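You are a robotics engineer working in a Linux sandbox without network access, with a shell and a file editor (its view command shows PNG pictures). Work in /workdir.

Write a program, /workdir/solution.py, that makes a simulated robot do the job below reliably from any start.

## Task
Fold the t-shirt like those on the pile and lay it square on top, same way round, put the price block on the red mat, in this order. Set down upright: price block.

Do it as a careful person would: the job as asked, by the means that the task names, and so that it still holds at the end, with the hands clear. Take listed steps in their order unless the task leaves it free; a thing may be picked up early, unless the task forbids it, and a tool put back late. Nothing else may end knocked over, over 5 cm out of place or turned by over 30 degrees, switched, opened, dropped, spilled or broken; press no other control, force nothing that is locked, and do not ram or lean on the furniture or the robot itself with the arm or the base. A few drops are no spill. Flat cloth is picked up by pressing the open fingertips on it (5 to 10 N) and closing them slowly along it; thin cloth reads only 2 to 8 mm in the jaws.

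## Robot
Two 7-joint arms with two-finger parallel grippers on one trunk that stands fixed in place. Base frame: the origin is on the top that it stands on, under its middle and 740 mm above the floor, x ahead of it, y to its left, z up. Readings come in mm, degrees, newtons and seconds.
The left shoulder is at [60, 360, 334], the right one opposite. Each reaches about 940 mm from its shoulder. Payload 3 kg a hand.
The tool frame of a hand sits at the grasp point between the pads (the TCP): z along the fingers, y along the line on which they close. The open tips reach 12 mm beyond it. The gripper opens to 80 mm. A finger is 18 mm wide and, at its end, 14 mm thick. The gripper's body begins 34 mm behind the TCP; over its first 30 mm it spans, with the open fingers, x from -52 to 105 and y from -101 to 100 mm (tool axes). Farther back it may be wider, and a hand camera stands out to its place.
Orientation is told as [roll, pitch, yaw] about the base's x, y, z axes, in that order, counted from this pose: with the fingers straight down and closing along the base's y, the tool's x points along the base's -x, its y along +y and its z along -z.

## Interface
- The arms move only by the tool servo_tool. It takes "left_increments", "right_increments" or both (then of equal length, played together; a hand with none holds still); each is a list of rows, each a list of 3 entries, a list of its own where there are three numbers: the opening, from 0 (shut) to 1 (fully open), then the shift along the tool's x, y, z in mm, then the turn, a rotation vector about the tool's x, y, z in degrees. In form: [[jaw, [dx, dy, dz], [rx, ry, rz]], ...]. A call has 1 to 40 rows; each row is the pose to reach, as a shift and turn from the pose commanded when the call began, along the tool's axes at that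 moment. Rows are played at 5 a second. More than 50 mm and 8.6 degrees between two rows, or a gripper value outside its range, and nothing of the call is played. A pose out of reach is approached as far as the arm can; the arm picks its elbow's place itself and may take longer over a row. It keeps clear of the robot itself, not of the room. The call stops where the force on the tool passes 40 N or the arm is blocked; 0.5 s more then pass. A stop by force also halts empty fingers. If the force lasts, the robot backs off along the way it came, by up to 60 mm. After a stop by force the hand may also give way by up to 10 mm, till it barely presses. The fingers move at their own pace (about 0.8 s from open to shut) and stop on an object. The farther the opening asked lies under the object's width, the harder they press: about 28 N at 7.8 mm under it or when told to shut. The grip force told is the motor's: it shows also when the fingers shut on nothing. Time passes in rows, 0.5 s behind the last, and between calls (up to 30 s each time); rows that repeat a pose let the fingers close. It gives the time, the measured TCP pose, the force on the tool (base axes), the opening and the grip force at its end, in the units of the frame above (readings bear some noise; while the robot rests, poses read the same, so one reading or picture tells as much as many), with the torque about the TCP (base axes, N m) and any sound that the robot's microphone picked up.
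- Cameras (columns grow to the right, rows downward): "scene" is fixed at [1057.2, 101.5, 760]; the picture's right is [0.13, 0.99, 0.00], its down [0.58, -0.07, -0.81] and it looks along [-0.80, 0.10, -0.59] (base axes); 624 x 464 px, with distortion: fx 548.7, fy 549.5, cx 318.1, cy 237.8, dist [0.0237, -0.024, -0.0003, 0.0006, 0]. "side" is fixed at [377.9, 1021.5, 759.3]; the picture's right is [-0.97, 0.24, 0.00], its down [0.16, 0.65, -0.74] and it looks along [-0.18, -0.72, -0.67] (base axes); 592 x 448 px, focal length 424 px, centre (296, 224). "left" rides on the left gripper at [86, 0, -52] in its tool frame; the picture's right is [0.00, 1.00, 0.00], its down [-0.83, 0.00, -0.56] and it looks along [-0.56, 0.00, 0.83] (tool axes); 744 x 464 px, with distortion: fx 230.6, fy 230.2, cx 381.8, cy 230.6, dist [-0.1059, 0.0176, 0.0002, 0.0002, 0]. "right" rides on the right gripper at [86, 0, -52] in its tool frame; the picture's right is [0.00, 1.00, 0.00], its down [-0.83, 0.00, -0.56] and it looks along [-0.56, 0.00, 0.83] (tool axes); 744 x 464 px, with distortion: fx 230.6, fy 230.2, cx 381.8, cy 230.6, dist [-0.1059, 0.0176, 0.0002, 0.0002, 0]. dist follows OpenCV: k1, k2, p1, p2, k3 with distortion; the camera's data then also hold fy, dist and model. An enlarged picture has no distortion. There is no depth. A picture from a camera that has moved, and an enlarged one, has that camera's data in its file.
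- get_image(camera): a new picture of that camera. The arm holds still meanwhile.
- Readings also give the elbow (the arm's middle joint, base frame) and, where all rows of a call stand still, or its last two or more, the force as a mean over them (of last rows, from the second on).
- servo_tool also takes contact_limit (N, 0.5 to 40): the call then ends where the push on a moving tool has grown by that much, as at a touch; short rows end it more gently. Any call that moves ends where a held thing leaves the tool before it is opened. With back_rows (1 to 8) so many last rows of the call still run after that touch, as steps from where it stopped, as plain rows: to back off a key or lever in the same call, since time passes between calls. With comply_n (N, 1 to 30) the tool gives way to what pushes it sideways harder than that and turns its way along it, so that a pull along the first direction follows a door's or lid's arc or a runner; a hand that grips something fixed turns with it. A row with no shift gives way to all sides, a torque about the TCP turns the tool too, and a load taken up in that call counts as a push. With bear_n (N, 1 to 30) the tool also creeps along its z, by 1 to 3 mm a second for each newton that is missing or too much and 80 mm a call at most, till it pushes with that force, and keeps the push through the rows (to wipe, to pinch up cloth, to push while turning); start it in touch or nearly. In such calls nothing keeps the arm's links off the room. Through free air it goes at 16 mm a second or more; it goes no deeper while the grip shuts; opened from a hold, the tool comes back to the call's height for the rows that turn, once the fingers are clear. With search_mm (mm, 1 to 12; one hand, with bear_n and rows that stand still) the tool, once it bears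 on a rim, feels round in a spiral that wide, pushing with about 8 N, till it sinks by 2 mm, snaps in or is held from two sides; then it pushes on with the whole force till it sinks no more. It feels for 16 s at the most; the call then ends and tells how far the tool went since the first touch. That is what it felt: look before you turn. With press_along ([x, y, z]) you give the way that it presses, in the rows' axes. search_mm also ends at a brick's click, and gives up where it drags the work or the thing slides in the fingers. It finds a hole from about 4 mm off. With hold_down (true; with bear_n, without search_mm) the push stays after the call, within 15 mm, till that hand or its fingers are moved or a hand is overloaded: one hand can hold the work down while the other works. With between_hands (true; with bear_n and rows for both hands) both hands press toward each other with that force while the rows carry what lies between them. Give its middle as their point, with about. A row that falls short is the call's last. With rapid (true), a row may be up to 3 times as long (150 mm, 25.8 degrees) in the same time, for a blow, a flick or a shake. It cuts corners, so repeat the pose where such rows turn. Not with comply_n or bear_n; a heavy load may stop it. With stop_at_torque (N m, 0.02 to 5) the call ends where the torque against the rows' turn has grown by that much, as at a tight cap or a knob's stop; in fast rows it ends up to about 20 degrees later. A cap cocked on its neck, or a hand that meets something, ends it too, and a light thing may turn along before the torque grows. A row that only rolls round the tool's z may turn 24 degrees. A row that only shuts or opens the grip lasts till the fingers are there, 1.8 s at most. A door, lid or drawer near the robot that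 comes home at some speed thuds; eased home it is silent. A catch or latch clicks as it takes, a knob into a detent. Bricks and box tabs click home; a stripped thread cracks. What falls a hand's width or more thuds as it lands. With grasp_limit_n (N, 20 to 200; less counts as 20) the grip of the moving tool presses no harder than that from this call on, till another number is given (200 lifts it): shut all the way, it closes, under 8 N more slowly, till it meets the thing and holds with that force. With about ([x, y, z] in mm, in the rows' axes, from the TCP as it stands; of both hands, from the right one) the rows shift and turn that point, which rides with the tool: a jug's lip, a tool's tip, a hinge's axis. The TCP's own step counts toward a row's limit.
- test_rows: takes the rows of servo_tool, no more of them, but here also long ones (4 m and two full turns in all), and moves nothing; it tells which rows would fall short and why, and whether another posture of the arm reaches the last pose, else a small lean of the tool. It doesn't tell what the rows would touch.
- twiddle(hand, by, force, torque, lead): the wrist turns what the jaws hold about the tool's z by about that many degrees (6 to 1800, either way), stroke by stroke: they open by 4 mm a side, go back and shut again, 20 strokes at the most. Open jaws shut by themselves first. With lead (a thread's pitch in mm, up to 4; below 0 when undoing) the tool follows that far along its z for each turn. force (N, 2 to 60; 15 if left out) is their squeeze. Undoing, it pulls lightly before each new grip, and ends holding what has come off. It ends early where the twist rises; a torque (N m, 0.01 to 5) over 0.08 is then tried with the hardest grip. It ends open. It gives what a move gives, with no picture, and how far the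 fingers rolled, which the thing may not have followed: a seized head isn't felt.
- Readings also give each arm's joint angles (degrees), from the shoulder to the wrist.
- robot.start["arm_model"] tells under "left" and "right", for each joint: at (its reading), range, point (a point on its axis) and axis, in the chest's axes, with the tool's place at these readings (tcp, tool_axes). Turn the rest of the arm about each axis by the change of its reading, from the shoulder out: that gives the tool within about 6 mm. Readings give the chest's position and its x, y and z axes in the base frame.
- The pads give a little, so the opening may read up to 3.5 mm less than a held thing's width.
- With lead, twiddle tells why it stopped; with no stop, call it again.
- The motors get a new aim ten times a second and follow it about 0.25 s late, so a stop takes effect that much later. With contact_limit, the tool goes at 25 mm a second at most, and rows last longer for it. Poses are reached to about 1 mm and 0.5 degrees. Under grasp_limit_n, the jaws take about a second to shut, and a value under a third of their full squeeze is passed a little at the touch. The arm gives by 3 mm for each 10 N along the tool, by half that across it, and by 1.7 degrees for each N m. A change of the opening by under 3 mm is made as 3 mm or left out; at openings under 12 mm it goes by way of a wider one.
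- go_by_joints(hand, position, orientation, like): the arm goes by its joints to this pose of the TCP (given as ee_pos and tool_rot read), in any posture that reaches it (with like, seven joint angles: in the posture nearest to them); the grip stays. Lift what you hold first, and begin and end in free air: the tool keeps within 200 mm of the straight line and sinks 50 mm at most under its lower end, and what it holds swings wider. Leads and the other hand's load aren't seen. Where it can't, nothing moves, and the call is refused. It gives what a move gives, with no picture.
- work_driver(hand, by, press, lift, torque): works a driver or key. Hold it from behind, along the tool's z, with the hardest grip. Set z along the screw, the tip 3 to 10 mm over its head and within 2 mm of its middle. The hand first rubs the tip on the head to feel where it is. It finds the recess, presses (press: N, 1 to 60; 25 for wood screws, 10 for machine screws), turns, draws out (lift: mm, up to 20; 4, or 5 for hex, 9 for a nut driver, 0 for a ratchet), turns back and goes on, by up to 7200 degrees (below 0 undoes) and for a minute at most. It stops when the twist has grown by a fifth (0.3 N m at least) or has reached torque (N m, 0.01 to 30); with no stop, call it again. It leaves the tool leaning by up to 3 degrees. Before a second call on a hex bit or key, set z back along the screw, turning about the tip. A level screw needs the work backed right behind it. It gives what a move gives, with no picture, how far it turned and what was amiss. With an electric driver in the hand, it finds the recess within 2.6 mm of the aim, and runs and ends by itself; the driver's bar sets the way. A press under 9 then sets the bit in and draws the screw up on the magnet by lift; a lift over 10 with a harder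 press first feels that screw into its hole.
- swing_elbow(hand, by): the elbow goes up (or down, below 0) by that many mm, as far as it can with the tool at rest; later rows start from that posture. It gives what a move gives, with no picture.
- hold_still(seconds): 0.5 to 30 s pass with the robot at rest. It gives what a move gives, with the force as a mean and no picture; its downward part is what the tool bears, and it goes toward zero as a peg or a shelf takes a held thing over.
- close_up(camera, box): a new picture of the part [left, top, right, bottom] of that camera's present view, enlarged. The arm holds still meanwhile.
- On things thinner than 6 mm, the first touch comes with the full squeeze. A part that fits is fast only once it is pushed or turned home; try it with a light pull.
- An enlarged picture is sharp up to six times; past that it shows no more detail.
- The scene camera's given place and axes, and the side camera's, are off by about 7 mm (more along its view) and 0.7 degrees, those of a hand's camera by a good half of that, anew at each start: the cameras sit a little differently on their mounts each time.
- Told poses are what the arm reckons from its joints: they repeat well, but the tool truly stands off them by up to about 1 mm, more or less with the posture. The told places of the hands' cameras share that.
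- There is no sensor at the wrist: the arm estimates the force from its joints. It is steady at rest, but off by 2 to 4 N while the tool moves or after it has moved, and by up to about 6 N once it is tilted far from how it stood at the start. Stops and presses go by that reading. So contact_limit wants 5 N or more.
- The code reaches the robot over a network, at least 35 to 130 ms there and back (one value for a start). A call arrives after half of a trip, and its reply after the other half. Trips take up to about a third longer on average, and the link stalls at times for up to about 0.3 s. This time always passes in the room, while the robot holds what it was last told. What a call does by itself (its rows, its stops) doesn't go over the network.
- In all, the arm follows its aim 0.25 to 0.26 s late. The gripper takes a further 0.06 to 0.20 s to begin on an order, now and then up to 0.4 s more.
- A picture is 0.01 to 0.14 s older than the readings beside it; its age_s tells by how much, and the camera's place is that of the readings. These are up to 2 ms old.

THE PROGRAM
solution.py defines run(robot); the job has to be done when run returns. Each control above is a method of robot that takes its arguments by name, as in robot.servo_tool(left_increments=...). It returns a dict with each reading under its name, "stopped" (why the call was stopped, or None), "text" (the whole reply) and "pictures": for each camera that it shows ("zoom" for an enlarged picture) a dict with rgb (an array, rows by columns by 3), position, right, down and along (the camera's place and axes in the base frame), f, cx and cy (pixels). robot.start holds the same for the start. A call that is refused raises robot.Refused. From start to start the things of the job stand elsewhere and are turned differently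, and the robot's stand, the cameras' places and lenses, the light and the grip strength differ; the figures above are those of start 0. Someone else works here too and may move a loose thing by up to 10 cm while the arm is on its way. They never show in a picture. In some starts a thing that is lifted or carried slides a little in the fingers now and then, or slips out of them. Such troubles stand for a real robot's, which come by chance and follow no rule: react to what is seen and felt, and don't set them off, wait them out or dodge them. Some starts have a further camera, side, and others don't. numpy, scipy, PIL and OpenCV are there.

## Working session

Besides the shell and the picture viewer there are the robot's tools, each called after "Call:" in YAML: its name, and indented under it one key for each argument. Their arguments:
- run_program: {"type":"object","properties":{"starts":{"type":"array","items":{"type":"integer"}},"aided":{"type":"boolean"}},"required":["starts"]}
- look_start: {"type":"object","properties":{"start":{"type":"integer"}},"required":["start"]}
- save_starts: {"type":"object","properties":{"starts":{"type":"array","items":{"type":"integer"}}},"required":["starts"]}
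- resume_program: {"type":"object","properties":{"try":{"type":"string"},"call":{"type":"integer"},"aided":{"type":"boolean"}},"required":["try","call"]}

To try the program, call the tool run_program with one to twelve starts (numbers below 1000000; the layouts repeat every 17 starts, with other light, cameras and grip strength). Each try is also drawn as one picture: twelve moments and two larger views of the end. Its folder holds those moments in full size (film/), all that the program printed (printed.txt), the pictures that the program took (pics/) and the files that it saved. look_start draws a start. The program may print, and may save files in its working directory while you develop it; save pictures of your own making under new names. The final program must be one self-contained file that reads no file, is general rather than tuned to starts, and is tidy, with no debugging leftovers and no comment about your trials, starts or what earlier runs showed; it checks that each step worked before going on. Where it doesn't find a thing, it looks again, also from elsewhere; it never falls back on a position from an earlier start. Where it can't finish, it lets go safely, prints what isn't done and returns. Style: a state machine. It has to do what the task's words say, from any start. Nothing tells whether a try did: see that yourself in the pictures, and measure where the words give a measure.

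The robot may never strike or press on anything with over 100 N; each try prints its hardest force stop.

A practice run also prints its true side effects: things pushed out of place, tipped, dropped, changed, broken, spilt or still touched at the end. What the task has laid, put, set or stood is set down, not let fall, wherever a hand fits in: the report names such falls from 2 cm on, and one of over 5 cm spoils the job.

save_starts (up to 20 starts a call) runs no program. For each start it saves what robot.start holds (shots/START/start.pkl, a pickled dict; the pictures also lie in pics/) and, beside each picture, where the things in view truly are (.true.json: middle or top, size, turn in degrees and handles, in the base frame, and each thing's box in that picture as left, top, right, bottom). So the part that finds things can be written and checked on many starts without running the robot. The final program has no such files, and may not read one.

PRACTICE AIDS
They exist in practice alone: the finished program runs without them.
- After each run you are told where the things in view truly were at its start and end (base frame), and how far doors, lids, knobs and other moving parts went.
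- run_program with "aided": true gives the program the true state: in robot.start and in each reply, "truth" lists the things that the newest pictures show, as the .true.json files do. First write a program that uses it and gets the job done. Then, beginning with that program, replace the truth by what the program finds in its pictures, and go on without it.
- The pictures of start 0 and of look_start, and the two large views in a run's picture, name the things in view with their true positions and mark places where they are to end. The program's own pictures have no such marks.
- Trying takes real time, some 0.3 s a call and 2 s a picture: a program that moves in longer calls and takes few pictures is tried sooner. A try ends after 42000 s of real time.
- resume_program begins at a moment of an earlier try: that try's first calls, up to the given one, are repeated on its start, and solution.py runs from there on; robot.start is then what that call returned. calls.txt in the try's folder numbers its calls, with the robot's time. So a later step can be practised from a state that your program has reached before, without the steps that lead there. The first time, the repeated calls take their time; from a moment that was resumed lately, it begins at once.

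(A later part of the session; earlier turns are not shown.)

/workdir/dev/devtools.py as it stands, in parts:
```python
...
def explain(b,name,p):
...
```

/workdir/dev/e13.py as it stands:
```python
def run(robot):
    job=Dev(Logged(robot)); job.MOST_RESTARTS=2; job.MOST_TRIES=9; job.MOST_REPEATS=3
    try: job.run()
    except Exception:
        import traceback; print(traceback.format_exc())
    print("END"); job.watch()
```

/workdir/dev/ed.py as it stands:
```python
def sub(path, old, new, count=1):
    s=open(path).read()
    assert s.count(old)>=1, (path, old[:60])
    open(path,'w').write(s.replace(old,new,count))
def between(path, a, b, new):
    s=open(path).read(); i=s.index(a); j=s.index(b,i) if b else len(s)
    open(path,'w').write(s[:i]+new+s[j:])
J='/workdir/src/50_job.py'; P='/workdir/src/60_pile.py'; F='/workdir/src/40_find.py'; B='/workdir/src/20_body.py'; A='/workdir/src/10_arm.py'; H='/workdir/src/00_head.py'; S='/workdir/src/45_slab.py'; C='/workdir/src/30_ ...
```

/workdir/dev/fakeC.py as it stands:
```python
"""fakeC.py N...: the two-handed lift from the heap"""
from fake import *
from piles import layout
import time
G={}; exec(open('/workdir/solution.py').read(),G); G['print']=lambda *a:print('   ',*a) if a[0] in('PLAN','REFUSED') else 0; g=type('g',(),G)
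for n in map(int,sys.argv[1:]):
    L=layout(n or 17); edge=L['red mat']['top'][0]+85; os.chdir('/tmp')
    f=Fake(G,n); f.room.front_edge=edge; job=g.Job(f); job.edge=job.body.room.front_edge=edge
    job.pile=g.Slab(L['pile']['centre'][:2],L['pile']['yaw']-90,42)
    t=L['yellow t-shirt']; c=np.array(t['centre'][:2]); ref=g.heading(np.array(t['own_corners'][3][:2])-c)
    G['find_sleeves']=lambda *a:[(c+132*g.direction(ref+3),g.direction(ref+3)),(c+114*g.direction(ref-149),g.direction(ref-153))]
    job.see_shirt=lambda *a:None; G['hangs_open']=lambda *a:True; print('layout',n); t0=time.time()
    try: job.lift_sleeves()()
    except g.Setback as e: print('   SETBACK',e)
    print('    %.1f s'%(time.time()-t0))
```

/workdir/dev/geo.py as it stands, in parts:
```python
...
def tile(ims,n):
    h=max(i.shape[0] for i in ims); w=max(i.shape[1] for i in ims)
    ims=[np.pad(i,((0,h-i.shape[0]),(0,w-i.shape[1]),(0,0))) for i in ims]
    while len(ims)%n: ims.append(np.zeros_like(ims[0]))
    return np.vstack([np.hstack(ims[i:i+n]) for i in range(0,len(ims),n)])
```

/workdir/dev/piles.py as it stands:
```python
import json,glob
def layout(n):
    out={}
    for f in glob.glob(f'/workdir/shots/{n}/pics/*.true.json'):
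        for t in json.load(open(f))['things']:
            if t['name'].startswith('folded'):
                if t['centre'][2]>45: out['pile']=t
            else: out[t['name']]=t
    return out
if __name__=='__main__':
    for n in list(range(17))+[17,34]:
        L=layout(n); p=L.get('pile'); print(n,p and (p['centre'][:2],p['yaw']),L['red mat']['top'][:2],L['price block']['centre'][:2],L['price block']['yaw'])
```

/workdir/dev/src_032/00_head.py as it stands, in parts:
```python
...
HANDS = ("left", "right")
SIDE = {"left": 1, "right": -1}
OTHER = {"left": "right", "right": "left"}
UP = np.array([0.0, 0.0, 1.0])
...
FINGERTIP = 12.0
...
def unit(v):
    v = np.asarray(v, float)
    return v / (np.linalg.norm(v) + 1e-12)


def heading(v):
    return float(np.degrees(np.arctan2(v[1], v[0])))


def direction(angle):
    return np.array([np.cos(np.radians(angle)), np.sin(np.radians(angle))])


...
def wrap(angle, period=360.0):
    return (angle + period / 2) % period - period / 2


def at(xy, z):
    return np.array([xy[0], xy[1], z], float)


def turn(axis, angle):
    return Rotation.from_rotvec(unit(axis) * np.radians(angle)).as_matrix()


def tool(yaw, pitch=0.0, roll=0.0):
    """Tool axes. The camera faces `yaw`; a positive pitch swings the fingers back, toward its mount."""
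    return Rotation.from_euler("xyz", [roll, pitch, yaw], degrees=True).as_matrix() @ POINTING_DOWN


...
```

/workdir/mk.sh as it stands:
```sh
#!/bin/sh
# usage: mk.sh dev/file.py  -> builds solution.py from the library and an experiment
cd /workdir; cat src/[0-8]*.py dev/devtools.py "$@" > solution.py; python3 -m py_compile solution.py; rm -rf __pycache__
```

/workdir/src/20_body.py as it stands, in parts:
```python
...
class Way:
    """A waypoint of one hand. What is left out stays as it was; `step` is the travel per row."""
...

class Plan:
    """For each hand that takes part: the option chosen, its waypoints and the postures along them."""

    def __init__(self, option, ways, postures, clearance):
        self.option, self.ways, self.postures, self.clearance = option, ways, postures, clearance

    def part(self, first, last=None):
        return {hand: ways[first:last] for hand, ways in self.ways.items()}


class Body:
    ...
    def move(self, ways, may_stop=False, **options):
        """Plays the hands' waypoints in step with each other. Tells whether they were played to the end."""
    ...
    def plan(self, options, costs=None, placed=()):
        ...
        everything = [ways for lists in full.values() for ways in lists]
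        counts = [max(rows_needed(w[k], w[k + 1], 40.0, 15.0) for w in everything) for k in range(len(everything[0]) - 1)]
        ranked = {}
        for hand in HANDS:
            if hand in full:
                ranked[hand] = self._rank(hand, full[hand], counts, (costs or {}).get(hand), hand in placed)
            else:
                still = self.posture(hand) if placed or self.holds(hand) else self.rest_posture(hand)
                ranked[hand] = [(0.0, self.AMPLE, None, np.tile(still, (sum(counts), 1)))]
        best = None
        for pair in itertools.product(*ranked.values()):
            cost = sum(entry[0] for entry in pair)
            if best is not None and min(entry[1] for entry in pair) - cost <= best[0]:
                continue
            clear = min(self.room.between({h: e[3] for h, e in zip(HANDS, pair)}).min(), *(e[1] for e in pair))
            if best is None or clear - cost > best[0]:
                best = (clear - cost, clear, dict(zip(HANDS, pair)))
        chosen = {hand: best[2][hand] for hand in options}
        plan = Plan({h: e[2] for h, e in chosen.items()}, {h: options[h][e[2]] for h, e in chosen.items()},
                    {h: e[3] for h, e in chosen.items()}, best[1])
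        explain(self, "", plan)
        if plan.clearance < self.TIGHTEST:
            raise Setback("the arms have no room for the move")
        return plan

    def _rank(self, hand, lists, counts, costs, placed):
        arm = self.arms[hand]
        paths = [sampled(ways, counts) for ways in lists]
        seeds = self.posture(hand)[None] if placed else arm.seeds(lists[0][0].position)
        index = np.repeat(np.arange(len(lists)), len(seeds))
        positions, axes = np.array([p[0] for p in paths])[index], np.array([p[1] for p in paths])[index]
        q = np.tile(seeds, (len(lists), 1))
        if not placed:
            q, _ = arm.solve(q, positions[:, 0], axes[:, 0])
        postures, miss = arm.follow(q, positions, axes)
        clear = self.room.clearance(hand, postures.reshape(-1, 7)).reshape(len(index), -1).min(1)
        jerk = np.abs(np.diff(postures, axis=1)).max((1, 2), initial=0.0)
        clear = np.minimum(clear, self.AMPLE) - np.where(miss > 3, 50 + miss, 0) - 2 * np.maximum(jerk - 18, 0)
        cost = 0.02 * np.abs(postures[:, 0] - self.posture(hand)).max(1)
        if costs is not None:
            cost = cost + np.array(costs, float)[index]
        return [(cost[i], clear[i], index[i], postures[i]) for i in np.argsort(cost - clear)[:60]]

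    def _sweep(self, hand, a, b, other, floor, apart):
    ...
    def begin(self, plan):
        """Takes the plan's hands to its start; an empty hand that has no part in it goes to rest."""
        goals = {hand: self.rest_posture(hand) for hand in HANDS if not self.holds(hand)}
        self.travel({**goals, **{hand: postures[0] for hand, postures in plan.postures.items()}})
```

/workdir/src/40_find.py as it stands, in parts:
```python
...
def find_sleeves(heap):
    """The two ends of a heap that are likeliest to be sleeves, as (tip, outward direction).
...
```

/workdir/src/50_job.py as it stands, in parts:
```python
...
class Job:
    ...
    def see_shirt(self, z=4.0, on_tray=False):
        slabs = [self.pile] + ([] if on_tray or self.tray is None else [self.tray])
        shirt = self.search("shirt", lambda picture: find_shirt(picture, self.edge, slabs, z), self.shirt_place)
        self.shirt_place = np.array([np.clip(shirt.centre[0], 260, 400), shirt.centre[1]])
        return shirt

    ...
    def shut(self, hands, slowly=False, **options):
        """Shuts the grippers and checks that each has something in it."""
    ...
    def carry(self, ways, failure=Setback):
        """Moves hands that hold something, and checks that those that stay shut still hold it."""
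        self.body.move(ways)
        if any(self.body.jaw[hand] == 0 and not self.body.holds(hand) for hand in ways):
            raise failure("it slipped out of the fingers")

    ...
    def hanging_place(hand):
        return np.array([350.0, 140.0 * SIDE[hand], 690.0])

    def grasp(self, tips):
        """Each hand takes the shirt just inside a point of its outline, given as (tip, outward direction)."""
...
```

```bash
cd /workdir && cat > /tmp/p.py <<'E'
import sys; sys.path.insert(0,'/workdir/dev')
from ed import *
between(J,"    def grasp(self, tips)","    def start_over",'''    @staticmethod
    def grips(tip, outward):
        """The ways to take the shirt just inside a point of its outline, as (waypoints, yaw, cost)."""
        for twist, pitch in itertools.product(range(-180, 180, 30), (0, 15, -15, 30, -30)):
            axes = tool(heading(outward) + twist, pitch)
            touch = at(tip - 24 * outward, 2.5 + 0.15 * abs(pitch)) - FINGERTIP * axes[:, 2]
            yield ([Way(touch + 70 * UP, axes), Way(touch + 16 * UP, jaw=0.5), Way(touch, step=8), Way(touch + 50 * UP, step=25)],
                   heading(outward) + twist, 0.2 * abs(wrap(twist, 180)) + 0.3 * abs(pitch))

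    def take_up(self, options, costs):
        plan = self.body.plan(options, costs)
        self.body.begin(plan)
        self.body.move(plan.part(1, 3))
        self.shut(list(options))
        self.layout = None
        self.carry(plan.part(3))

    def lift(self, hand, tip, outward, swaps):
        """Takes the shirt by one point and lets it hang from there."""
        goal, options, costs = self.hanging_place(hand), [], []
        for ways, yaw, cost in self.grips(tip, outward):
            options.append(ways + [Way(at(tip + 0.3 * (goal[:2] - tip), 200)), Way(goal, tool(yaw))])
            costs.append(cost)
        self.take_up({hand: options}, {hand: costs})
        self.holder, self.swaps = hand, swaps
        return self.take_tip if self.tray is None else self.return_tray

    def lift_sleeves(self):
        """Takes a sleeve of the heap with each hand, and turns the pair till each hand is on its own side."""
        sleeves = dict(zip(("right", "left"), find_sleeves(self.see_shirt(10.0))))
        across = unit(sleeves["left"][0] - sleeves["right"][0])
        swing, options, costs = wrap(90 - heading(across)), {}, {}
        for hand, side in SIDE.items():
            first, second = ([330, 0] + 145 * side * direction(90 - left * swing) for left in (0.75, 0.4))
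            options[hand], costs[hand] = [], []
            for (ways, yaw, cost), share in itertools.product(self.grips(*sleeves[hand]), (1, 0.4, -0.2)):
                axes = ways[0].axes
                options[hand].append(ways + [Way(at(first, 220), turn(UP, 0.25 * share * swing) @ axes),
                                             Way(at(second, 340), tool(yaw + 0.6 * share * swing)),
                                             Way([340, 160 * side, 440], tool(yaw + share * swing))])
                costs[hand].append(cost + 8 * (1 - share) + 14 * side * axes[:2, 2] @ across)
        self.take_up(options, costs)
        self.holder, self.hanging = "right", 410.0
        return self.spread_hem

''')
E
python /tmp/p.py && ./mk.sh dev/e13.py && cd dev && python fakeC.py 0 1 2 3 4 5 6 7 8 10 11 12 13 14 15 16 | cut -c1-200
```

```text
layout 0
    PLAN take_up 21 {'l': 100, 'r': 93}
    PLAN spread_hem 35 {'l': 0, 'r': 0}
    3.0 s
layout 1
    PLAN take_up 34 {'l': 100, 'r': 0}
    PLAN spread_hem 35 {'l': 0, 'r': 0}
    2.8 s
layout 2
    PLAN take_up 14 {'l': 100, 'r': 93} between=14@[219, -53, 87]
     !! clearance {'right': 35, 'between': -1}
     !! clearance {'left': 75, 'between': -1}
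    PLAN spread_hem 35 {'l': 1, 'r': 0}
    3.9 s
layout 3
    PLAN take_up 20 {'l': 100, 'r': 69}
    PLAN spread_hem 35 {'l': 1, 'r': 0}
    3.0 s
layout 4
    PLAN take_up 15 {'l': 100, 'r': 69} between=21@[274, -9, 87]
     !! clearance {'right': 43, 'between': -3}
     !! clearance {'left': 75, 'between': -3}
    PLAN spread_hem 35 {'l': 0, 'r': 2}
    2.7 s
layout 5
    PLAN take_up 22 {'l': 100, 'r': 93}
    PLAN spread_hem 35 {'l': 0, 'r': 9}
    2.4 s
layout 6
    PLAN take_up 13 {'l': 100, 'r': 93} between=13@[293, -26, 87]
     !! clearance {'right': 70, 'between': 7}
     !! clearance {'left': 75, 'between': 7}
    PLAN spread_hem 35 {'l': 0, 'r': 0}
    4.2 s
layout 7
    PLAN take_up 27 {'l': 84, 'r': 93}
    PLAN spread_hem 35 {'l': 1, 'r': 0}
    2.3 s
layout 8
    PLAN take_up 35 {'l': 100, 'r': 0}
    PLAN spread_hem 35 {'l': 0, 'r': 0}
    2.5 s
layout 10
    PLAN take_up 16 {'l': 100, 'r': 90} between=15@[305, -126, 33]
    PLAN spread_hem 35 {'l': 0, 'r': 0}
    3.2 s
layout 11
    PLAN take_up -15 {'l': 6, 'r': 90} r.trunk=-15@[91, -5, 30] between=-7@[277, -64, 16]
   SETBACK the arms have no room for the move
    2.6 s
layout 12
    PLAN take_up 18 {'l': 6, 'r': 0} between=18@[334, 0, 86]
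    PLAN spread_hem 35 {'l': 0, 'r': 0}
    2.0 s
layout 13
    PLAN take_up 15 {'l': 100, 'r': 3} between=15@[270, -136, 87]
     !! clearance {'left': 7, 'between': 15}
    PLAN spread_hem 35 {'l': 1, 'r': 0}
    3.1 s
layout 14
    PLAN take_up 35 {'l': 100, 'r': 15}
    PLAN spread_hem 35 {'l': 0, 'r': 0}
    2.5 s
layout 15
    PLAN take_up 16 {'l': 100, 'r': 90} between=15@[310, -116, 60]
     !! clearance {'left': 6, 'between': 16}
    PLAN spread_hem 29 {'l': 0, 'r': 0}
    3.4 s
layout 16
    PLAN take_up -6 {'l': 6, 'r': 99} between=-6@[370, -243, 86]
     !! clearance {'left': 98, 'between': -6}
     !! clearance {'left': 77, 'right': 48, 'between': -3}
     !! clearance {'left': 77, 'right': 54, 'between': 2}
     !! clearance {'left': 31, 'right': 48, 'between': -4}
    PLAN spread_hem 35 {'l': 1, 'r': 0}
    3.6 s
```

```bash
cd /workdir && cat > /tmp/p.py <<'E'
import sys; sys.path.insert(0,'/workdir/dev')
from ed import *
between(B,"                ranked[hand] = [(0.0, self.AMPLE","        explain(self",'''                ranked[hand] = Ranking([None], np.tile(still, (1, sum(counts), 1)), np.array([self.AMPLE]), np.zeros(1))
        _, clearance, picks = max((self._partner(ranked, "left", k, 24) for k in range(len(ranked["left"].cost[:24]))),
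                                  key=lambda pair: pair[0])
        for hand in HANDS * 2:
            _, clearance, picks = self._partner(ranked, hand, picks[hand], 400)
        option = {hand: ranked[hand].option[picks[hand]] for hand in options}
        plan = Plan(option, {hand: options[hand][option[hand]] for hand in options},
                    {hand: ranked[hand].postures[picks[hand]] for hand in options}, clearance)
''')
sub(B,'''        return [(cost[i], clear[i], index[i], postures[i]) for i in np.argsort(cost - clear)[:60]]
''','''        order = np.argsort(cost - clear)
        return Ranking(index[order], postures[order], clear[order], cost[order])

    def _partner(self, ranked, hand, pick, count):
        """Of the other hand's first `count` paths, the best one to go with a path of this hand."""
        mine, theirs = ranked[hand], ranked[OTHER[hand]]
        paths = theirs.postures[:count]
        apart = self.room.between({hand: np.tile(mine.postures[pick], (len(paths), 1)), OTHER[hand]: paths.reshape(-1, 7)})
        clear = np.minimum(apart.reshape(len(paths), -1).min(1), np.minimum(theirs.clearance[:count], mine.clearance[pick]))
        score = clear - theirs.cost[:count] - mine.cost[pick]
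        best = np.argmax(score)
        return score[best], clear[best], {hand: pick, OTHER[hand]: best}
''')
sub(B,'''class Plan:''','''Ranking = collections.namedtuple("Ranking", "option postures clearance cost")


class Plan:''')
E
python /tmp/p.py && ./mk.sh dev/e13.py && cd dev && python fakeC.py 0 1 2 3 4 5 6 7 8 10 11 12 13 14 15 16 | cut -c1-200 | grep -v "spread_hem 35"
```

```text
layout 0
    PLAN take_up 21 {'l': 100, 'r': 93}
    PLAN spread_hem 34 {'l': 2, 'r': 9}
    3.1 s
layout 1
    PLAN take_up 34 {'l': 100, 'r': 0}
    3.1 s
layout 2
    PLAN take_up 14 {'l': 100, 'r': 93} between=14@[219, -53, 87]
     !! clearance {'right': 35, 'between': -1}
     !! clearance {'left': 75, 'between': -1}
    3.8 s
layout 3
    PLAN take_up 20 {'l': 100, 'r': 69}
    3.3 s
layout 4
    PLAN take_up 15 {'l': 100, 'r': 69} between=21@[274, -9, 87]
     !! clearance {'right': 43, 'between': -3}
     !! clearance {'left': 75, 'between': -3}
    3.4 s
layout 5
    PLAN take_up 22 {'l': 100, 'r': 93}
    PLAN spread_hem 31 {'l': 2, 'r': 9}
    3.1 s
layout 6
    PLAN take_up 18 {'l': 84, 'r': 90} between=23@[291, -28, 60]
    PLAN spread_hem 26 {'l': 2, 'r': 0}
    3.6 s
layout 7
    PLAN take_up 25 {'l': 100, 'r': 93}
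    2.9 s
layout 8
    PLAN take_up 35 {'l': 100, 'r': 0}
    3.2 s
layout 10
    PLAN take_up 4 {'l': 6, 'r': 90} between=9@[303, -125, 86]
     !! clearance {'left': 79, 'between': 10}
    PLAN spread_hem 23 {'l': 2, 'r': 0}
    3.3 s
layout 11
    PLAN take_up -15 {'l': 0, 'r': 90} l.back=12@[340, 160, 439] r.trunk=-15@[91, -5, 30] between=1@[274, -63, 84]
   SETBACK the arms have no room for the move
    2.9 s
layout 12
    PLAN take_up 18 {'l': 6, 'r': 0} between=18@[334, 0, 86]
    2.5 s
layout 13
    PLAN take_up -13 {'l': 6, 'r': 90} r.trunk=-4@[121, -7, 14] between=-6@[268, -135, 86]
     !! clearance {'left': 7, 'between': -6}
     !! clearance {'left': 77, 'right': -4, 'between': 20}
     !! clearance {'left': 77, 'right': -4, 'between': 26}
     !! clearance {'left': 18, 'right': 1, 'between': 0}
    PLAN spread_hem 25 {'l': 2, 'r': 0}
    3.4 s
layout 14
    PLAN take_up 35 {'l': 100, 'r': 15}
    3.0 s
layout 15
    PLAN take_up 27 {'l': 6, 'r': 114}
     !! clearance {'left': 6, 'between': 28}
    PLAN spread_hem 30 {'l': 1, 'r': 3}
    3.3 s
layout 16
    PLAN take_up 11 {'l': 6, 'r': 100} r.back=11@[211, -84, 340] between=17@[370, -243, 86]
     !! clearance {'left': 31, 'right': 10, 'between': 21}
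    3.4 s
```

```bash
cd /workdir && wc -l src/*.py && cat mk.sh && ls dev | tr '\n' ' ' && cat src/00_head.py && cat src/10_arm.py
```

```text
   80 src/00_head.py
  151 src/10_arm.py
  281 src/20_body.py
  109 src/30_picture.py
  255 src/40_find.py
   42 src/45_slab.py
  446 src/50_job.py
  271 src/60_pile.py
 1635 total
#!/bin/sh
# usage: mk.sh dev/file.py  -> builds solution.py from the library and an experiment
cd /workdir; cat src/[0-8]*.py dev/devtools.py "$@" > solution.py; python3 -m py_compile solution.py; rm -rf __pycache__
base.py blockfit.py c1.py c2.py c3.py c4.py crop.py devtools.py e1.py e10.py e11.py e12.py e13.py e14.py e15.py e16.py e17.py e18.py e19.py e2.py e20.py e3.py e4.py e5.py e6.py e7.py e8.py e9.py ed.py fake.py fake9.py fakeA.py fakeB.py fakeC.py finals.py geo.py hangcheck.py hangs.py heaps.py heaps2.py heapview.py k1.py k2.py k3.py kin0.py late.py lib.py lib2.py midfold.py old_50_job.py packets.py piles.py sheet.py sideview.py spreads.py src_031 src_032 sunfit.py t1.py tiprule.py tops.py view.py x.py y.py """Fold a crumpled t-shirt, lay it on the pile, then put the price block on the red mat.

Lengths are in mm and angles in degrees, in the robot's base frame, unless said otherwise.
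"""
import collections
import itertools

import cv2
import numpy as np
from scipy import ndimage, optimize
from scipy.spatial.transform import Rotation

HANDS = ("left", "right")
SIDE = {"left": 1, "right": -1}
OTHER = {"left": "right", "right": "left"}
UP = np.array([0.0, 0.0, 1.0])
POINTING_DOWN = np.diag([-1.0, 1.0, -1.0])
FINGERTIP = 12.0

SHIRT_WIDTH, SHIRT_LENGTH = 315.0, 425.0
FOLDED_WIDTH, FOLDED_LENGTH = 189.0, 229.0
TABLE_SIDES = (-730.0, 900.0)
BLOCK_SIZE = (56.0, 28.0, 36.0)
MAT_SIZE = (100.0, 70.0, 3.0)


class Setback(Exception):
    """A step did not work out; the state machine decides how to go on."""


class Missed(Setback):
    """A grip took nothing, and all lies as it did."""


def unit(v):
    v = np.asarray(v, float)
    return v / (np.linalg.norm(v) + 1e-12)


def heading(v):
    return float(np.degrees(np.arctan2(v[1], v[0])))


def direction(angle):
    return np.array([np.cos(np.radians(angle)), np.sin(np.radians(angle))])


def leftward(v):
    return np.array([-v[1], v[0]])


def wrap(angle, period=360.0):
    return (angle + period / 2) % period - period / 2


def at(xy, z):
    return np.array([xy[0], xy[1], z], float)


def turn(axis, angle):
    return Rotation.from_rotvec(unit(axis) * np.radians(angle)).as_matrix()


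def tool(yaw, pitch=0.0, roll=0.0):
    """Tool axes. The camera faces `yaw`; a positive pitch swings the fingers back, toward its mount."""
    return Rotation.from_euler("xyz", [roll, pitch, yaw], degrees=True).as_matrix() @ POINTING_DOWN


def jaws_along_x(side, tilt=0.0, swing=0.0, yaw=0.0):
    """Tool axes that close along x, with the camera mounted on `side` (+1 is left).

    `tilt` turns the fingers toward the robot, `swing` turns them to the left between the pads.
    """
    return turn(UP, yaw) @ turn([0, 1, 0], tilt) @ turn([1, 0, 0], swing) @ tool(-90 * side)


def tool_angles(axes):
    return Rotation.from_matrix(axes @ POINTING_DOWN).as_euler("xyz", degrees=True)


# ---------------------------------------------------------------------------- arm model

class Arm:
    """Kinematics and a sphere model of one arm; all methods take a batch of postures."""

    def __init__(self, model, chest, chest_axes):
        frame = np.array(chest_axes, float).T
        self.zero = np.array(model["at"], float)
        self.low, self.high = np.array(model["range"], float).T
        self.points = np.array(model["point"]) @ frame.T + chest
        self.axes = np.array([unit(a) for a in model["axis"]]) @ frame.T
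        self.tcp = frame @ model["tcp"] + chest
        self.tool_axes = Rotation.from_matrix(frame @ np.array(model["tool_axes"]).T).as_matrix()
        self.cross = np.array([np.cross(np.eye(3), a) for a in self.axes])
        self.base = self.points[0, :2]
        self._place_spheres()

    def _place_spheres(self):
        p, a = self.points, self.axes
        upper = p[2] - p[1]
        fore = a[4] * ((p[4] - p[3]) @ a[4])

        def in_tool(x, y, z):
            return self.tcp + self.tool_axes @ [x, y, z]

        spheres = [(0, at(self.base, 60), 76), (0, at(self.base - [55, 0], 20), 88), (0, at(self.base, 140), 66),
                   (1, at(self.base, 220), 72), (1, p[1] + 55 * a[1], 68), (1, p[1] - 55 * a[1], 68),
                   (2, p[1] + 0.35 * upper, 68), (2, p[1] + 0.6 * upper, 60), (3, p[1] + 0.85 * upper, 62),
                   (3, p[3] + 48 * a[3], 60), (3, p[3] - 48 * a[3], 60),
                   (4, p[4] - 0.85 * fore, 62), (4, p[4] - 0.65 * fore, 58), (5, p[4] - 0.45 * fore, 66)]
        for s in (-1, 1):
            spheres += [(5, p[4] - 0.22 * fore + s * 45 * a[5], 48), (5, p[4] + s * 42 * a[5], 56)]
        spheres += [(6, in_tool(0, 0, -245), 50), (6, in_tool(0, 0, -190), 50), (7, in_tool(0, 0, -130), 62)]
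        self.first_hand_sphere = len(spheres)
        spheres += [(7, in_tool(0, y, -66), 34) for y in (-78, -40, 0, 40, 78)]
        spheres += [(7, in_tool(-35, 0, -55), 22), (7, in_tool(50, 0, -62), 18), (7, in_tool(88, 0, -54), 20),
                    (7, in_tool(0, 0, -18), 17)]
        self.link = np.array([s[0] for s in spheres])
        self.centres = np.array([s[1] for s in spheres])
        self.radii = np.array([s[2] for s in spheres], float)

    def _links(self, q):
        angle = np.radians(q - self.zero)[:, :, None, None]
        spin = np.eye(3) + np.sin(angle) * self.cross + (1 - np.cos(angle)) * (self.cross @ self.cross)
        shift = self.points - np.einsum("njab,jb->nja", spin, self.points)
        rot, pos = np.empty((len(q), 8, 3, 3)), np.zeros((len(q), 8, 3))
        rot[:, 0] = np.eye(3)
        for j in range(7):
            pos[:, j + 1] = pos[:, j] + np.einsum("nab,nb->na", rot[:, j], shift[:, j])
            rot[:, j + 1] = rot[:, j] @ spin[:, j]
        return rot, pos

    def pose(self, q):
        rot, pos = self._links(q)
        return rot[:, 7] @ self.tcp + pos[:, 7], rot[:, 7] @ self.tool_axes

    def spheres(self, q):
        rot, pos = self._links(q)
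        return np.einsum("nsab,sb->nsa", rot[:, self.link], self.centres) + pos[:, self.link]

    def step(self, q, position, axes, limit=25.0):
        """One least-squares step toward a pose, as the servo takes it; also gives the miss before it."""
        rot, pos = self._links(q)
        tcp = rot[:, 7] @ self.tcp + pos[:, 7]
        joint_axes = np.einsum("njab,jb->nja", rot[:, :7], self.axes)
        joint_points = np.einsum("njab,jb->nja", rot[:, :7], self.points) + pos[:, :7]
        jac = np.concatenate([np.cross(joint_axes, tcp[:, None] - joint_points) / 300, joint_axes], 2)
        twist = Rotation.from_matrix(axes @ (rot[:, 7] @ self.tool_axes).transpose(0, 2, 1)).as_rotvec()
        error = np.concatenate([(position - tcp) / 300, twist], 1)
        gram = jac.transpose(0, 2, 1) @ jac + 1e-4 * np.eye(6)
        dq = np.degrees(jac @ np.linalg.solve(gram, error[:, :, None]))[:, :, 0]
        dq *= np.minimum(1, limit / (np.abs(dq).max(1, keepdims=True) + 1e-9))
        return np.clip(q + dq, self.low, self.high), 300 * np.linalg.norm(error, axis=1)

    def seeds(self, position):
        """Postures from which to search for a pose: the elbow up, and swung to either side."""
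        sign = np.sign(self.axes[0, 2])
        bearing = sign * heading(position[:2] - self.base)
        return np.array([[bearing + swing, -15, -swing, 135, wrist, 55, -45] for swing, wrist in
                         ((0, 0), (-30, 0), (30, 0), (-60, 0), (60, 0), (-30, 70), (30, -70))], float)

    def solve(self, q, position, axes):
        """Postures that reach the poses, found from the postures q, and by how much they miss."""
        q = np.clip(q, self.low, self.high)
        now = self.pose(q)[1]
        local = now.transpose(0, 2, 1) @ axes
        roll = np.degrees(np.arctan2(local[:, 1, 0] - local[:, 0, 1], local[:, 0, 0] + local[:, 1, 1]))
        middle = (self.low[6] + self.high[6]) / 2
        q[:, 6] = middle + wrap(q[:, 6] + roll * np.sign(self.axes[6] @ self.tool_axes[:, 2]) - middle)
        for _ in range(14):
            q, miss = self.step(q, position, axes)
        return q, miss

    def follow(self, q, positions, axes):
        """Postures along paths of poses (batch by row), and the worst miss on each."""
        postures = []
        for k in range(positions.shape[1]):
            q, _ = self.step(q, positions[:, k], axes[:, k])
            q, _ = self.step(q, positions[:, k], axes[:, k])
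            postures.append(q)
        postures = np.stack(postures, 1)
        reached = self.pose(postures.reshape(-1, 7))[0].reshape(positions.shape)
        return postures, np.linalg.norm(reached - positions, axis=2).max(1)


def distances(a, b):
    """Between all points of two sets, for a batch of such pairs."""
    square = (a ** 2).sum(2)[:, :, None] + (b ** 2).sum(2)[:, None] - 2 * a @ b.transpose(0, 2, 1)
    return np.sqrt(np.maximum(square, 0))


class Room:
    """Clearances of the arms from themselves, the trunk, the walls, the table and the pile."""

    TRUNK = np.array([[0, 0, 15, 46], [25, 0, 80, 32], [-20, 0, 80, 36], [-75, 0, 80, 36]]
                     + [[-0.22 * z, 0, z, 22] for z in range(120, 1000, 40)], float)

    def __init__(self, arms):
        self.arms = arms
        self.back_wall = -200.0
        self.side_walls = [TABLE_SIDES[0], 1100.0]
        self.pile, self.pile_top = None, 0.0
        self.front_edge = np.inf

    def clearance(self, hand, q):
        """Least free distance of each posture; near a joint's limit, a degree counts as 3 mm."""
        arm = self.arms[hand]
        centres, radii = arm.spheres(q), arm.radii
        moving, wrist = arm.link >= 2, arm.link >= 5
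        c, r = centres[:, moving], radii[moving]
        gaps = [(distances(c, self.TRUNK[None, :, :3]) - r[:, None] - self.TRUNK[:, 3]).min((1, 2)),
                (c[:, :, 0] - r).min(1) - self.back_wall,
                (c[:, :, 1] - r).min(1) - self.side_walls[0],
                self.side_walls[1] - (c[:, :, 1] + r).max(1),
                3 * (np.hypot(np.maximum(c[:, :-1, 0] - self.front_edge, 0), np.maximum(c[:, :-1, 2], 0)) - r[:-1]).min(1),
                3 * np.minimum(q - arm.low, arm.high - q).min(1)]
        foot = arm.link <= 1
        gaps.append((distances(centres[:, wrist], centres[:, foot]) - radii[wrist, None] - radii[foot]).min((1, 2)))
        if self.pile is not None:
            outside = np.dstack([np.abs(self.pile.local(c[:, :, :2])) - [FOLDED_LENGTH / 2, FOLDED_WIDTH / 2],
                                 c[:, :, 2] - self.pile_top])
            gaps.append(2 * (np.linalg.norm(np.maximum(outside, 0), axis=2) - r).min(1))
        return np.min(gaps, 0)

    def between(self, q):
        """Least free distance between the two arms, beyond the margin that the robot itself keeps."""
        left, right = self.arms["left"], self.arms["right"]
        a, b = left.spheres(q["left"]), right.spheres(q["right"])
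        return (distances(a, b) - left.radii[:, None] - right.radii).min((1, 2)) - 20
```

```bash
cd /workdir && cat src/20_body.py
```

```text
# ---------------------------------------------------------------------------- motion

class Way:
    """A waypoint of one hand. What is left out stays as it was; `step` is the travel per row."""

    def __init__(self, position=None, axes=None, jaw=None, step=45.0, rows=1):
        self.position = None if position is None else np.array(position, float)
        self.axes, self.jaw, self.step, self.rows = axes, jaw, step, rows


def filled(ways, position, axes, jaw):
    """The waypoints with nothing left out."""
    full = []
    for way in ways:
        position = position if way.position is None else way.position
        axes = axes if way.axes is None else way.axes
        jaw = jaw if way.jaw is None else way.jaw
        full.append(Way(position, axes, jaw, way.step, way.rows))
    return full


def rows_needed(a, b, step=None, spin=7.5):
    angle = np.degrees(Rotation.from_matrix(a.axes.T @ b.axes).magnitude())
    return int(np.ceil(max(np.linalg.norm(b.position - a.position) / (step or b.step), angle / spin, 1)))


def sampled(ways, counts):
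    """Positions, axes and openings of the rows that lead through the waypoints, from the first on."""
    positions, axes, jaws = [], [], []
    for a, b, count in zip(ways, ways[1:], counts):
        share = np.arange(1, count + 1)[:, None] / count
        twist = Rotation.from_matrix(a.axes.T @ b.axes).as_rotvec()
        positions.append(a.position + share * (b.position - a.position))
        axes.append(a.axes @ Rotation.from_rotvec(share * twist).as_matrix())
        jaws += [b.jaw] * count
    return np.concatenate(positions), np.concatenate(axes), jaws


Ranking = collections.namedtuple("Ranking", "option postures clearance cost")


class Plan:
    """For each hand that takes part: the option chosen, its waypoints and the postures along them."""

    def __init__(self, option, ways, postures, clearance):
        self.option, self.ways, self.postures, self.clearance = option, ways, postures, clearance

    def part(self, first, last=None):
        return {hand: ways[first:last] for hand, ways in self.ways.items()}


class Body:
    """The robot's two arms: readings, planned moves and pictures."""

    AMPLE, TIGHTEST = 35.0, -14.0

    def __init__(self, robot):
        self.robot = robot
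        self.reading = dict(robot.start)
        chest = np.array(self.reading["chest position"], float)
        self.arms = {h: Arm(robot.start["arm_model"][h], chest, self.reading["chest axes"]) for h in HANDS}
        self.room = Room(self.arms)
        self.jaw = {h: 1.0 if self.gap(h) > 20 else 0.0 for h in HANDS}
        self.aim = {h: None for h in HANDS}

    def position(self, hand):
        return np.array(self.reading[hand + "_ee_pos"], float)

    def axes(self, hand):
        roll, pitch, yaw = self.reading[hand + "_tool_rot"]
        return tool(yaw, pitch, roll)

    def posture(self, hand):
        return np.array(self.reading[hand + "_joint angles"], float)

    def gap(self, hand):
        return self.reading[hand + "_finger_gap"]

    def grip(self, hand):
        return self.reading[hand + "_grip_force"]

    def force(self, hand):
        return np.array(self.reading[hand + "_contact_force"], float)

    def here(self, hand):
        """The pose last commanded; after a stop, the measured one."""
        position, axes = self.aim[hand] or (self.position(hand), self.axes(hand))
        return Way(position, axes, self.jaw[hand])

    def call(self, control, **arguments):
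        reply = getattr(self.robot, control)(**arguments)
        self.reading.update(reply)
        return reply

    def holds(self, hand):
        return self.jaw[hand] == 0 and 0.6 < self.gap(hand) < 65

    def wait(self, seconds):
        self.call("hold_still", seconds=seconds)

    def move(self, ways, may_stop=False, **options):
        """Plays the hands' waypoints in step with each other. Tells whether they were played to the end."""
        length = max(len(w) for w in ways.values())
        full = {}
        for hand, given in ways.items():
            now = self.here(hand)
            full[hand] = [now] + filled(list(given) + [Way()] * (length - len(given)), now.position, now.axes, now.jaw)
        counts = [max(max(rows_needed(w[k], w[k + 1]), w[k + 1].rows) for w in full.values()) for k in range(length)]
        paths = {hand: sampled(w, counts) for hand, w in full.items()}
        for first in range(0, sum(counts), 40):
            rows = {}
            for hand, (positions, axes, jaws) in paths.items():
                now, part = self.here(hand), slice(first, first + 40)
                shifts = (positions[part] - now.position) @ now.axes
                turns = Rotation.from_matrix(now.axes.T @ axes[part]).as_rotvec(degrees=True)
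                rows[hand + "_increments"] = [[float(j), s.tolist(), t.tolist()]
                                              for j, s, t in zip(jaws[part], shifts, turns)]
                self.aim[hand], self.jaw[hand] = (positions[part][-1], axes[part][-1]), jaws[part][-1]
            stopped = self.call("servo_tool", **rows, **options)["stopped"]
            if "bear_n" not in options and max(np.linalg.norm(self.aim[h][0] - self.position(h)) for h in paths) > 15:
                stopped = stopped or "a hand fell short of its pose"
            if stopped or "bear_n" in options:
                self.aim.update(dict.fromkeys(paths))
            if stopped and not may_stop:
                raise Setback(stopped)
            if stopped:
                return False
        return True

    def spin_by(self, hand, angle, rows):
        """Turns a tool that points down about the vertical, in longer rows than other turns may take."""
        now = self.here(hand)
        sense = now.axes[2, 2]
        shares = list(np.arange(1, rows + 1) / rows) + [1.0] * 4
        increments = [[float(now.jaw), [0, 0, 0], [0, 0, float(np.sign(sense) * angle * share)]] for share in shares]
        self.aim[hand] = None
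        stopped = self.call("servo_tool", **{hand + "_increments": increments})["stopped"]
        if stopped:
            raise Setback(stopped)

    def plan(self, options, costs=None, placed=()):
        """Picks, for each hand, the list of waypoints and the posture that keep clearest.

        Hands in `placed` go on from where they are; the others begin at their first waypoint in any posture.
        A hand that takes no part is reckoned to be at rest, unless it holds something or the others are placed.
        """
        full = {}
        for hand, lists in options.items():
            now = self.here(hand)
            full[hand] = [filled(([now] if hand in placed else ways[:1]) + list(ways), now.position, now.axes, now.jaw)
                          for ways in lists]
        everything = [ways for lists in full.values() for ways in lists]
        counts = [max(rows_needed(w[k], w[k + 1], 40.0, 15.0) for w in everything) for k in range(len(everything[0]) - 1)]
        ranked = {}
        for hand in HANDS:
            if hand in full:
                ranked[hand] = self._rank(hand, full[hand], counts, (costs or {}).get(hand), hand in placed)
            else:
                still = self.posture(hand) if placed or self.holds(hand) else self.rest_posture(hand)
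                ranked[hand] = Ranking([None], np.tile(still, (1, sum(counts), 1)), np.array([self.AMPLE]), np.zeros(1))
        _, clearance, picks = max((self._partner(ranked, "left", k, 24) for k in range(len(ranked["left"].cost[:24]))),
                                  key=lambda pair: pair[0])
        for hand in HANDS * 2:
            _, clearance, picks = self._partner(ranked, hand, picks[hand], 400)
        option = {hand: ranked[hand].option[picks[hand]] for hand in options}
        plan = Plan(option, {hand: options[hand][option[hand]] for hand in options},
                    {hand: ranked[hand].postures[picks[hand]] for hand in options}, clearance)
        explain(self, "", plan)
        if plan.clearance < self.TIGHTEST:
            raise Setback("the arms have no room for the move")
        return plan

    def _rank(self, hand, lists, counts, costs, placed):
        arm = self.arms[hand]
        paths = [sampled(ways, counts) for ways in lists]
        seeds = self.posture(hand)[None] if placed else arm.seeds(lists[0][0].position)
        index = np.repeat(np.arange(len(lists)), len(seeds))
        positions, axes = np.array([p[0] for p in paths])[index], np.array([p[1] for p in paths])[index]
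        q = np.tile(seeds, (len(lists), 1))
        if not placed:
            q, _ = arm.solve(q, positions[:, 0], axes[:, 0])
        postures, miss = arm.follow(q, positions, axes)
        clear = self.room.clearance(hand, postures.reshape(-1, 7)).reshape(len(index), -1).min(1)
        jerk = np.abs(np.diff(postures, axis=1)).max((1, 2), initial=0.0)
        clear = np.minimum(clear, self.AMPLE) - np.where(miss > 3, 50 + miss, 0) - 2 * np.maximum(jerk - 18, 0)
        cost = 0.02 * np.abs(postures[:, 0] - self.posture(hand)).max(1)
        if costs is not None:
            cost = cost + np.array(costs, float)[index]
        order = np.argsort(cost - clear)
        return Ranking(index[order], postures[order], clear[order], cost[order])

    def _partner(self, ranked, hand, pick, count):
        """Of the other hand's first `count` paths, the best one to go with a path of this hand."""
        mine, theirs = ranked[hand], ranked[OTHER[hand]]
        paths = theirs.postures[:count]
        apart = self.room.between({hand: np.tile(mine.postures[pick], (len(paths), 1)), OTHER[hand]: paths.reshape(-1, 7)})
        clear = np.minimum(apart.reshape(len(paths), -1).min(1), np.minimum(theirs.clearance[:count], mine.clearance[pick]))
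        score = clear - theirs.cost[:count] - mine.cost[pick]
        best = np.argmax(score)
        return score[best], clear[best], {hand: pick, OTHER[hand]: best}

    def _sweep(self, hand, a, b, other, floor, apart):
        """By how much the way by the joints between two postures is tighter than it has to be."""
        q = np.linspace(a, b, 16)
        clear = np.minimum(self.room.clearance(hand, q), 2 * (self.arms[hand].pose(q)[0][:, 2] - floor) + self.AMPLE)
        return min(clear.min() - np.clip(min(clear[0], clear[-1]), 0, 20),
                   self.room.between({hand: q, OTHER[hand]: other[None]}).min() - apart)

    def _route(self, hand, now, goal, other, apart):
        """The postures that lead from one to another with the most room, and the margin that they leave."""
        arm = self.arms[hand]
        if np.abs(goal - now).max() < 1.5:
            return 0.0, []
        ends = arm.pose(np.array([now, goal]))[0]
        floor = min(ends[:, 2].min(), 130)
        best = (self._sweep(hand, now, goal, other, floor, apart), [goal])
        if best[0] > -6:
            return best
        lifted = [arm.solve(q[None].copy(), at(p + 60 * unit(at(p[:2] - arm.base, 0)), max(p[2] + 100, 280)),
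                            arm.pose(q[None])[1])[0][0] for q, p in zip((now, goal), ends)]
        rest = self.rest_posture(hand)
        for stops in ([lifted[0]], [lifted[1]], lifted, [rest], [lifted[0], rest, lifted[1]]):
            chain = [now] + stops + [goal]
            margin = min(self._sweep(hand, a, b, other, floor, apart) for a, b in zip(chain, chain[1:]))
            if margin > best[0]:
                best = (margin, stops + [goal])
            if margin > -6:
                break
        return best

    def rest_posture(self, hand):
        """The arm straight ahead of its own base, the hand high and clear of the middle."""
        arm = self.arms[hand]
        position = at(arm.base + [400, 0], 360)
        return arm.solve(arm.seeds(position)[:1], position, tool(0))[0][0]

    def _legs(self, goals, roundabout):
        """Moves of one arm at a time that lead to the goals, in an order that leaves the arms room."""
        now = {h: self.posture(h) for h in HANDS}
        apart = min(25, *(self.room.between({h: q.get(h, now[h])[None] for h in HANDS})[0] for q in (now, goals)))
        orders = [[(a, goals.get(a)), (b, goals.get(b))] for a, b in (HANDS, HANDS[::-1])]
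        orders += [[(b, self.rest_posture(b))] + order for order, b in zip(orders, HANDS[::-1])]
        orders += [[(a, self.rest_posture(a))] + order for order, a in zip(orders[2:], HANDS)]
        best = None
        for order in orders[4 if roundabout else 0:]:
            postures, margin, legs = dict(now), 0.0, []
            for hand, goal in order:
                if goal is not None and (hand in goals or not self.holds(hand)):
                    room, stops = self._route(hand, postures[hand], goal, postures[OTHER[hand]], apart)
                    postures[hand], margin, legs = goal, min(margin, room), legs + [(hand, q) for q in stops]
            if best is None or margin > best[0]:
                best = (margin, legs)
            if margin > -6:
                break
        return best[1]

    def travel(self, goals, roundabout=False):
        """Takes arms by their joints to postures; where the robot finds no way, by way of rest."""
        for hand, q in self._legs(goals, roundabout):
            position, axes = (value[0] for value in self.arms[hand].pose(q[None]))
            self.aim[hand] = None
            try:
                stopped = self.call("go_by_joints", hand=hand, position=position.tolist(),
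                                    orientation=tool_angles(axes).tolist(), like=q.tolist())["stopped"]
            except self.robot.Refused as refusal:
                print("REFUSED", refusal, hand, self.posture(hand), q)
                if not roundabout:
                    return self.travel(goals, True)
                stopped = not self.move({hand: [Way(position, axes)]}, may_stop=True)
            if stopped:
                raise Setback("the %s arm was stopped on its way" % hand)

    def rest(self, *hands):
        self.travel({hand: self.rest_posture(hand) for hand in hands})

    def begin(self, plan):
        """Takes the plan's hands to its start; an empty hand that has no part in it goes to rest."""
        goals = {hand: self.rest_posture(hand) for hand in HANDS if not self.holds(hand)}
        self.travel({**goals, **{hand: postures[0] for hand, postures in plan.postures.items()}})
```

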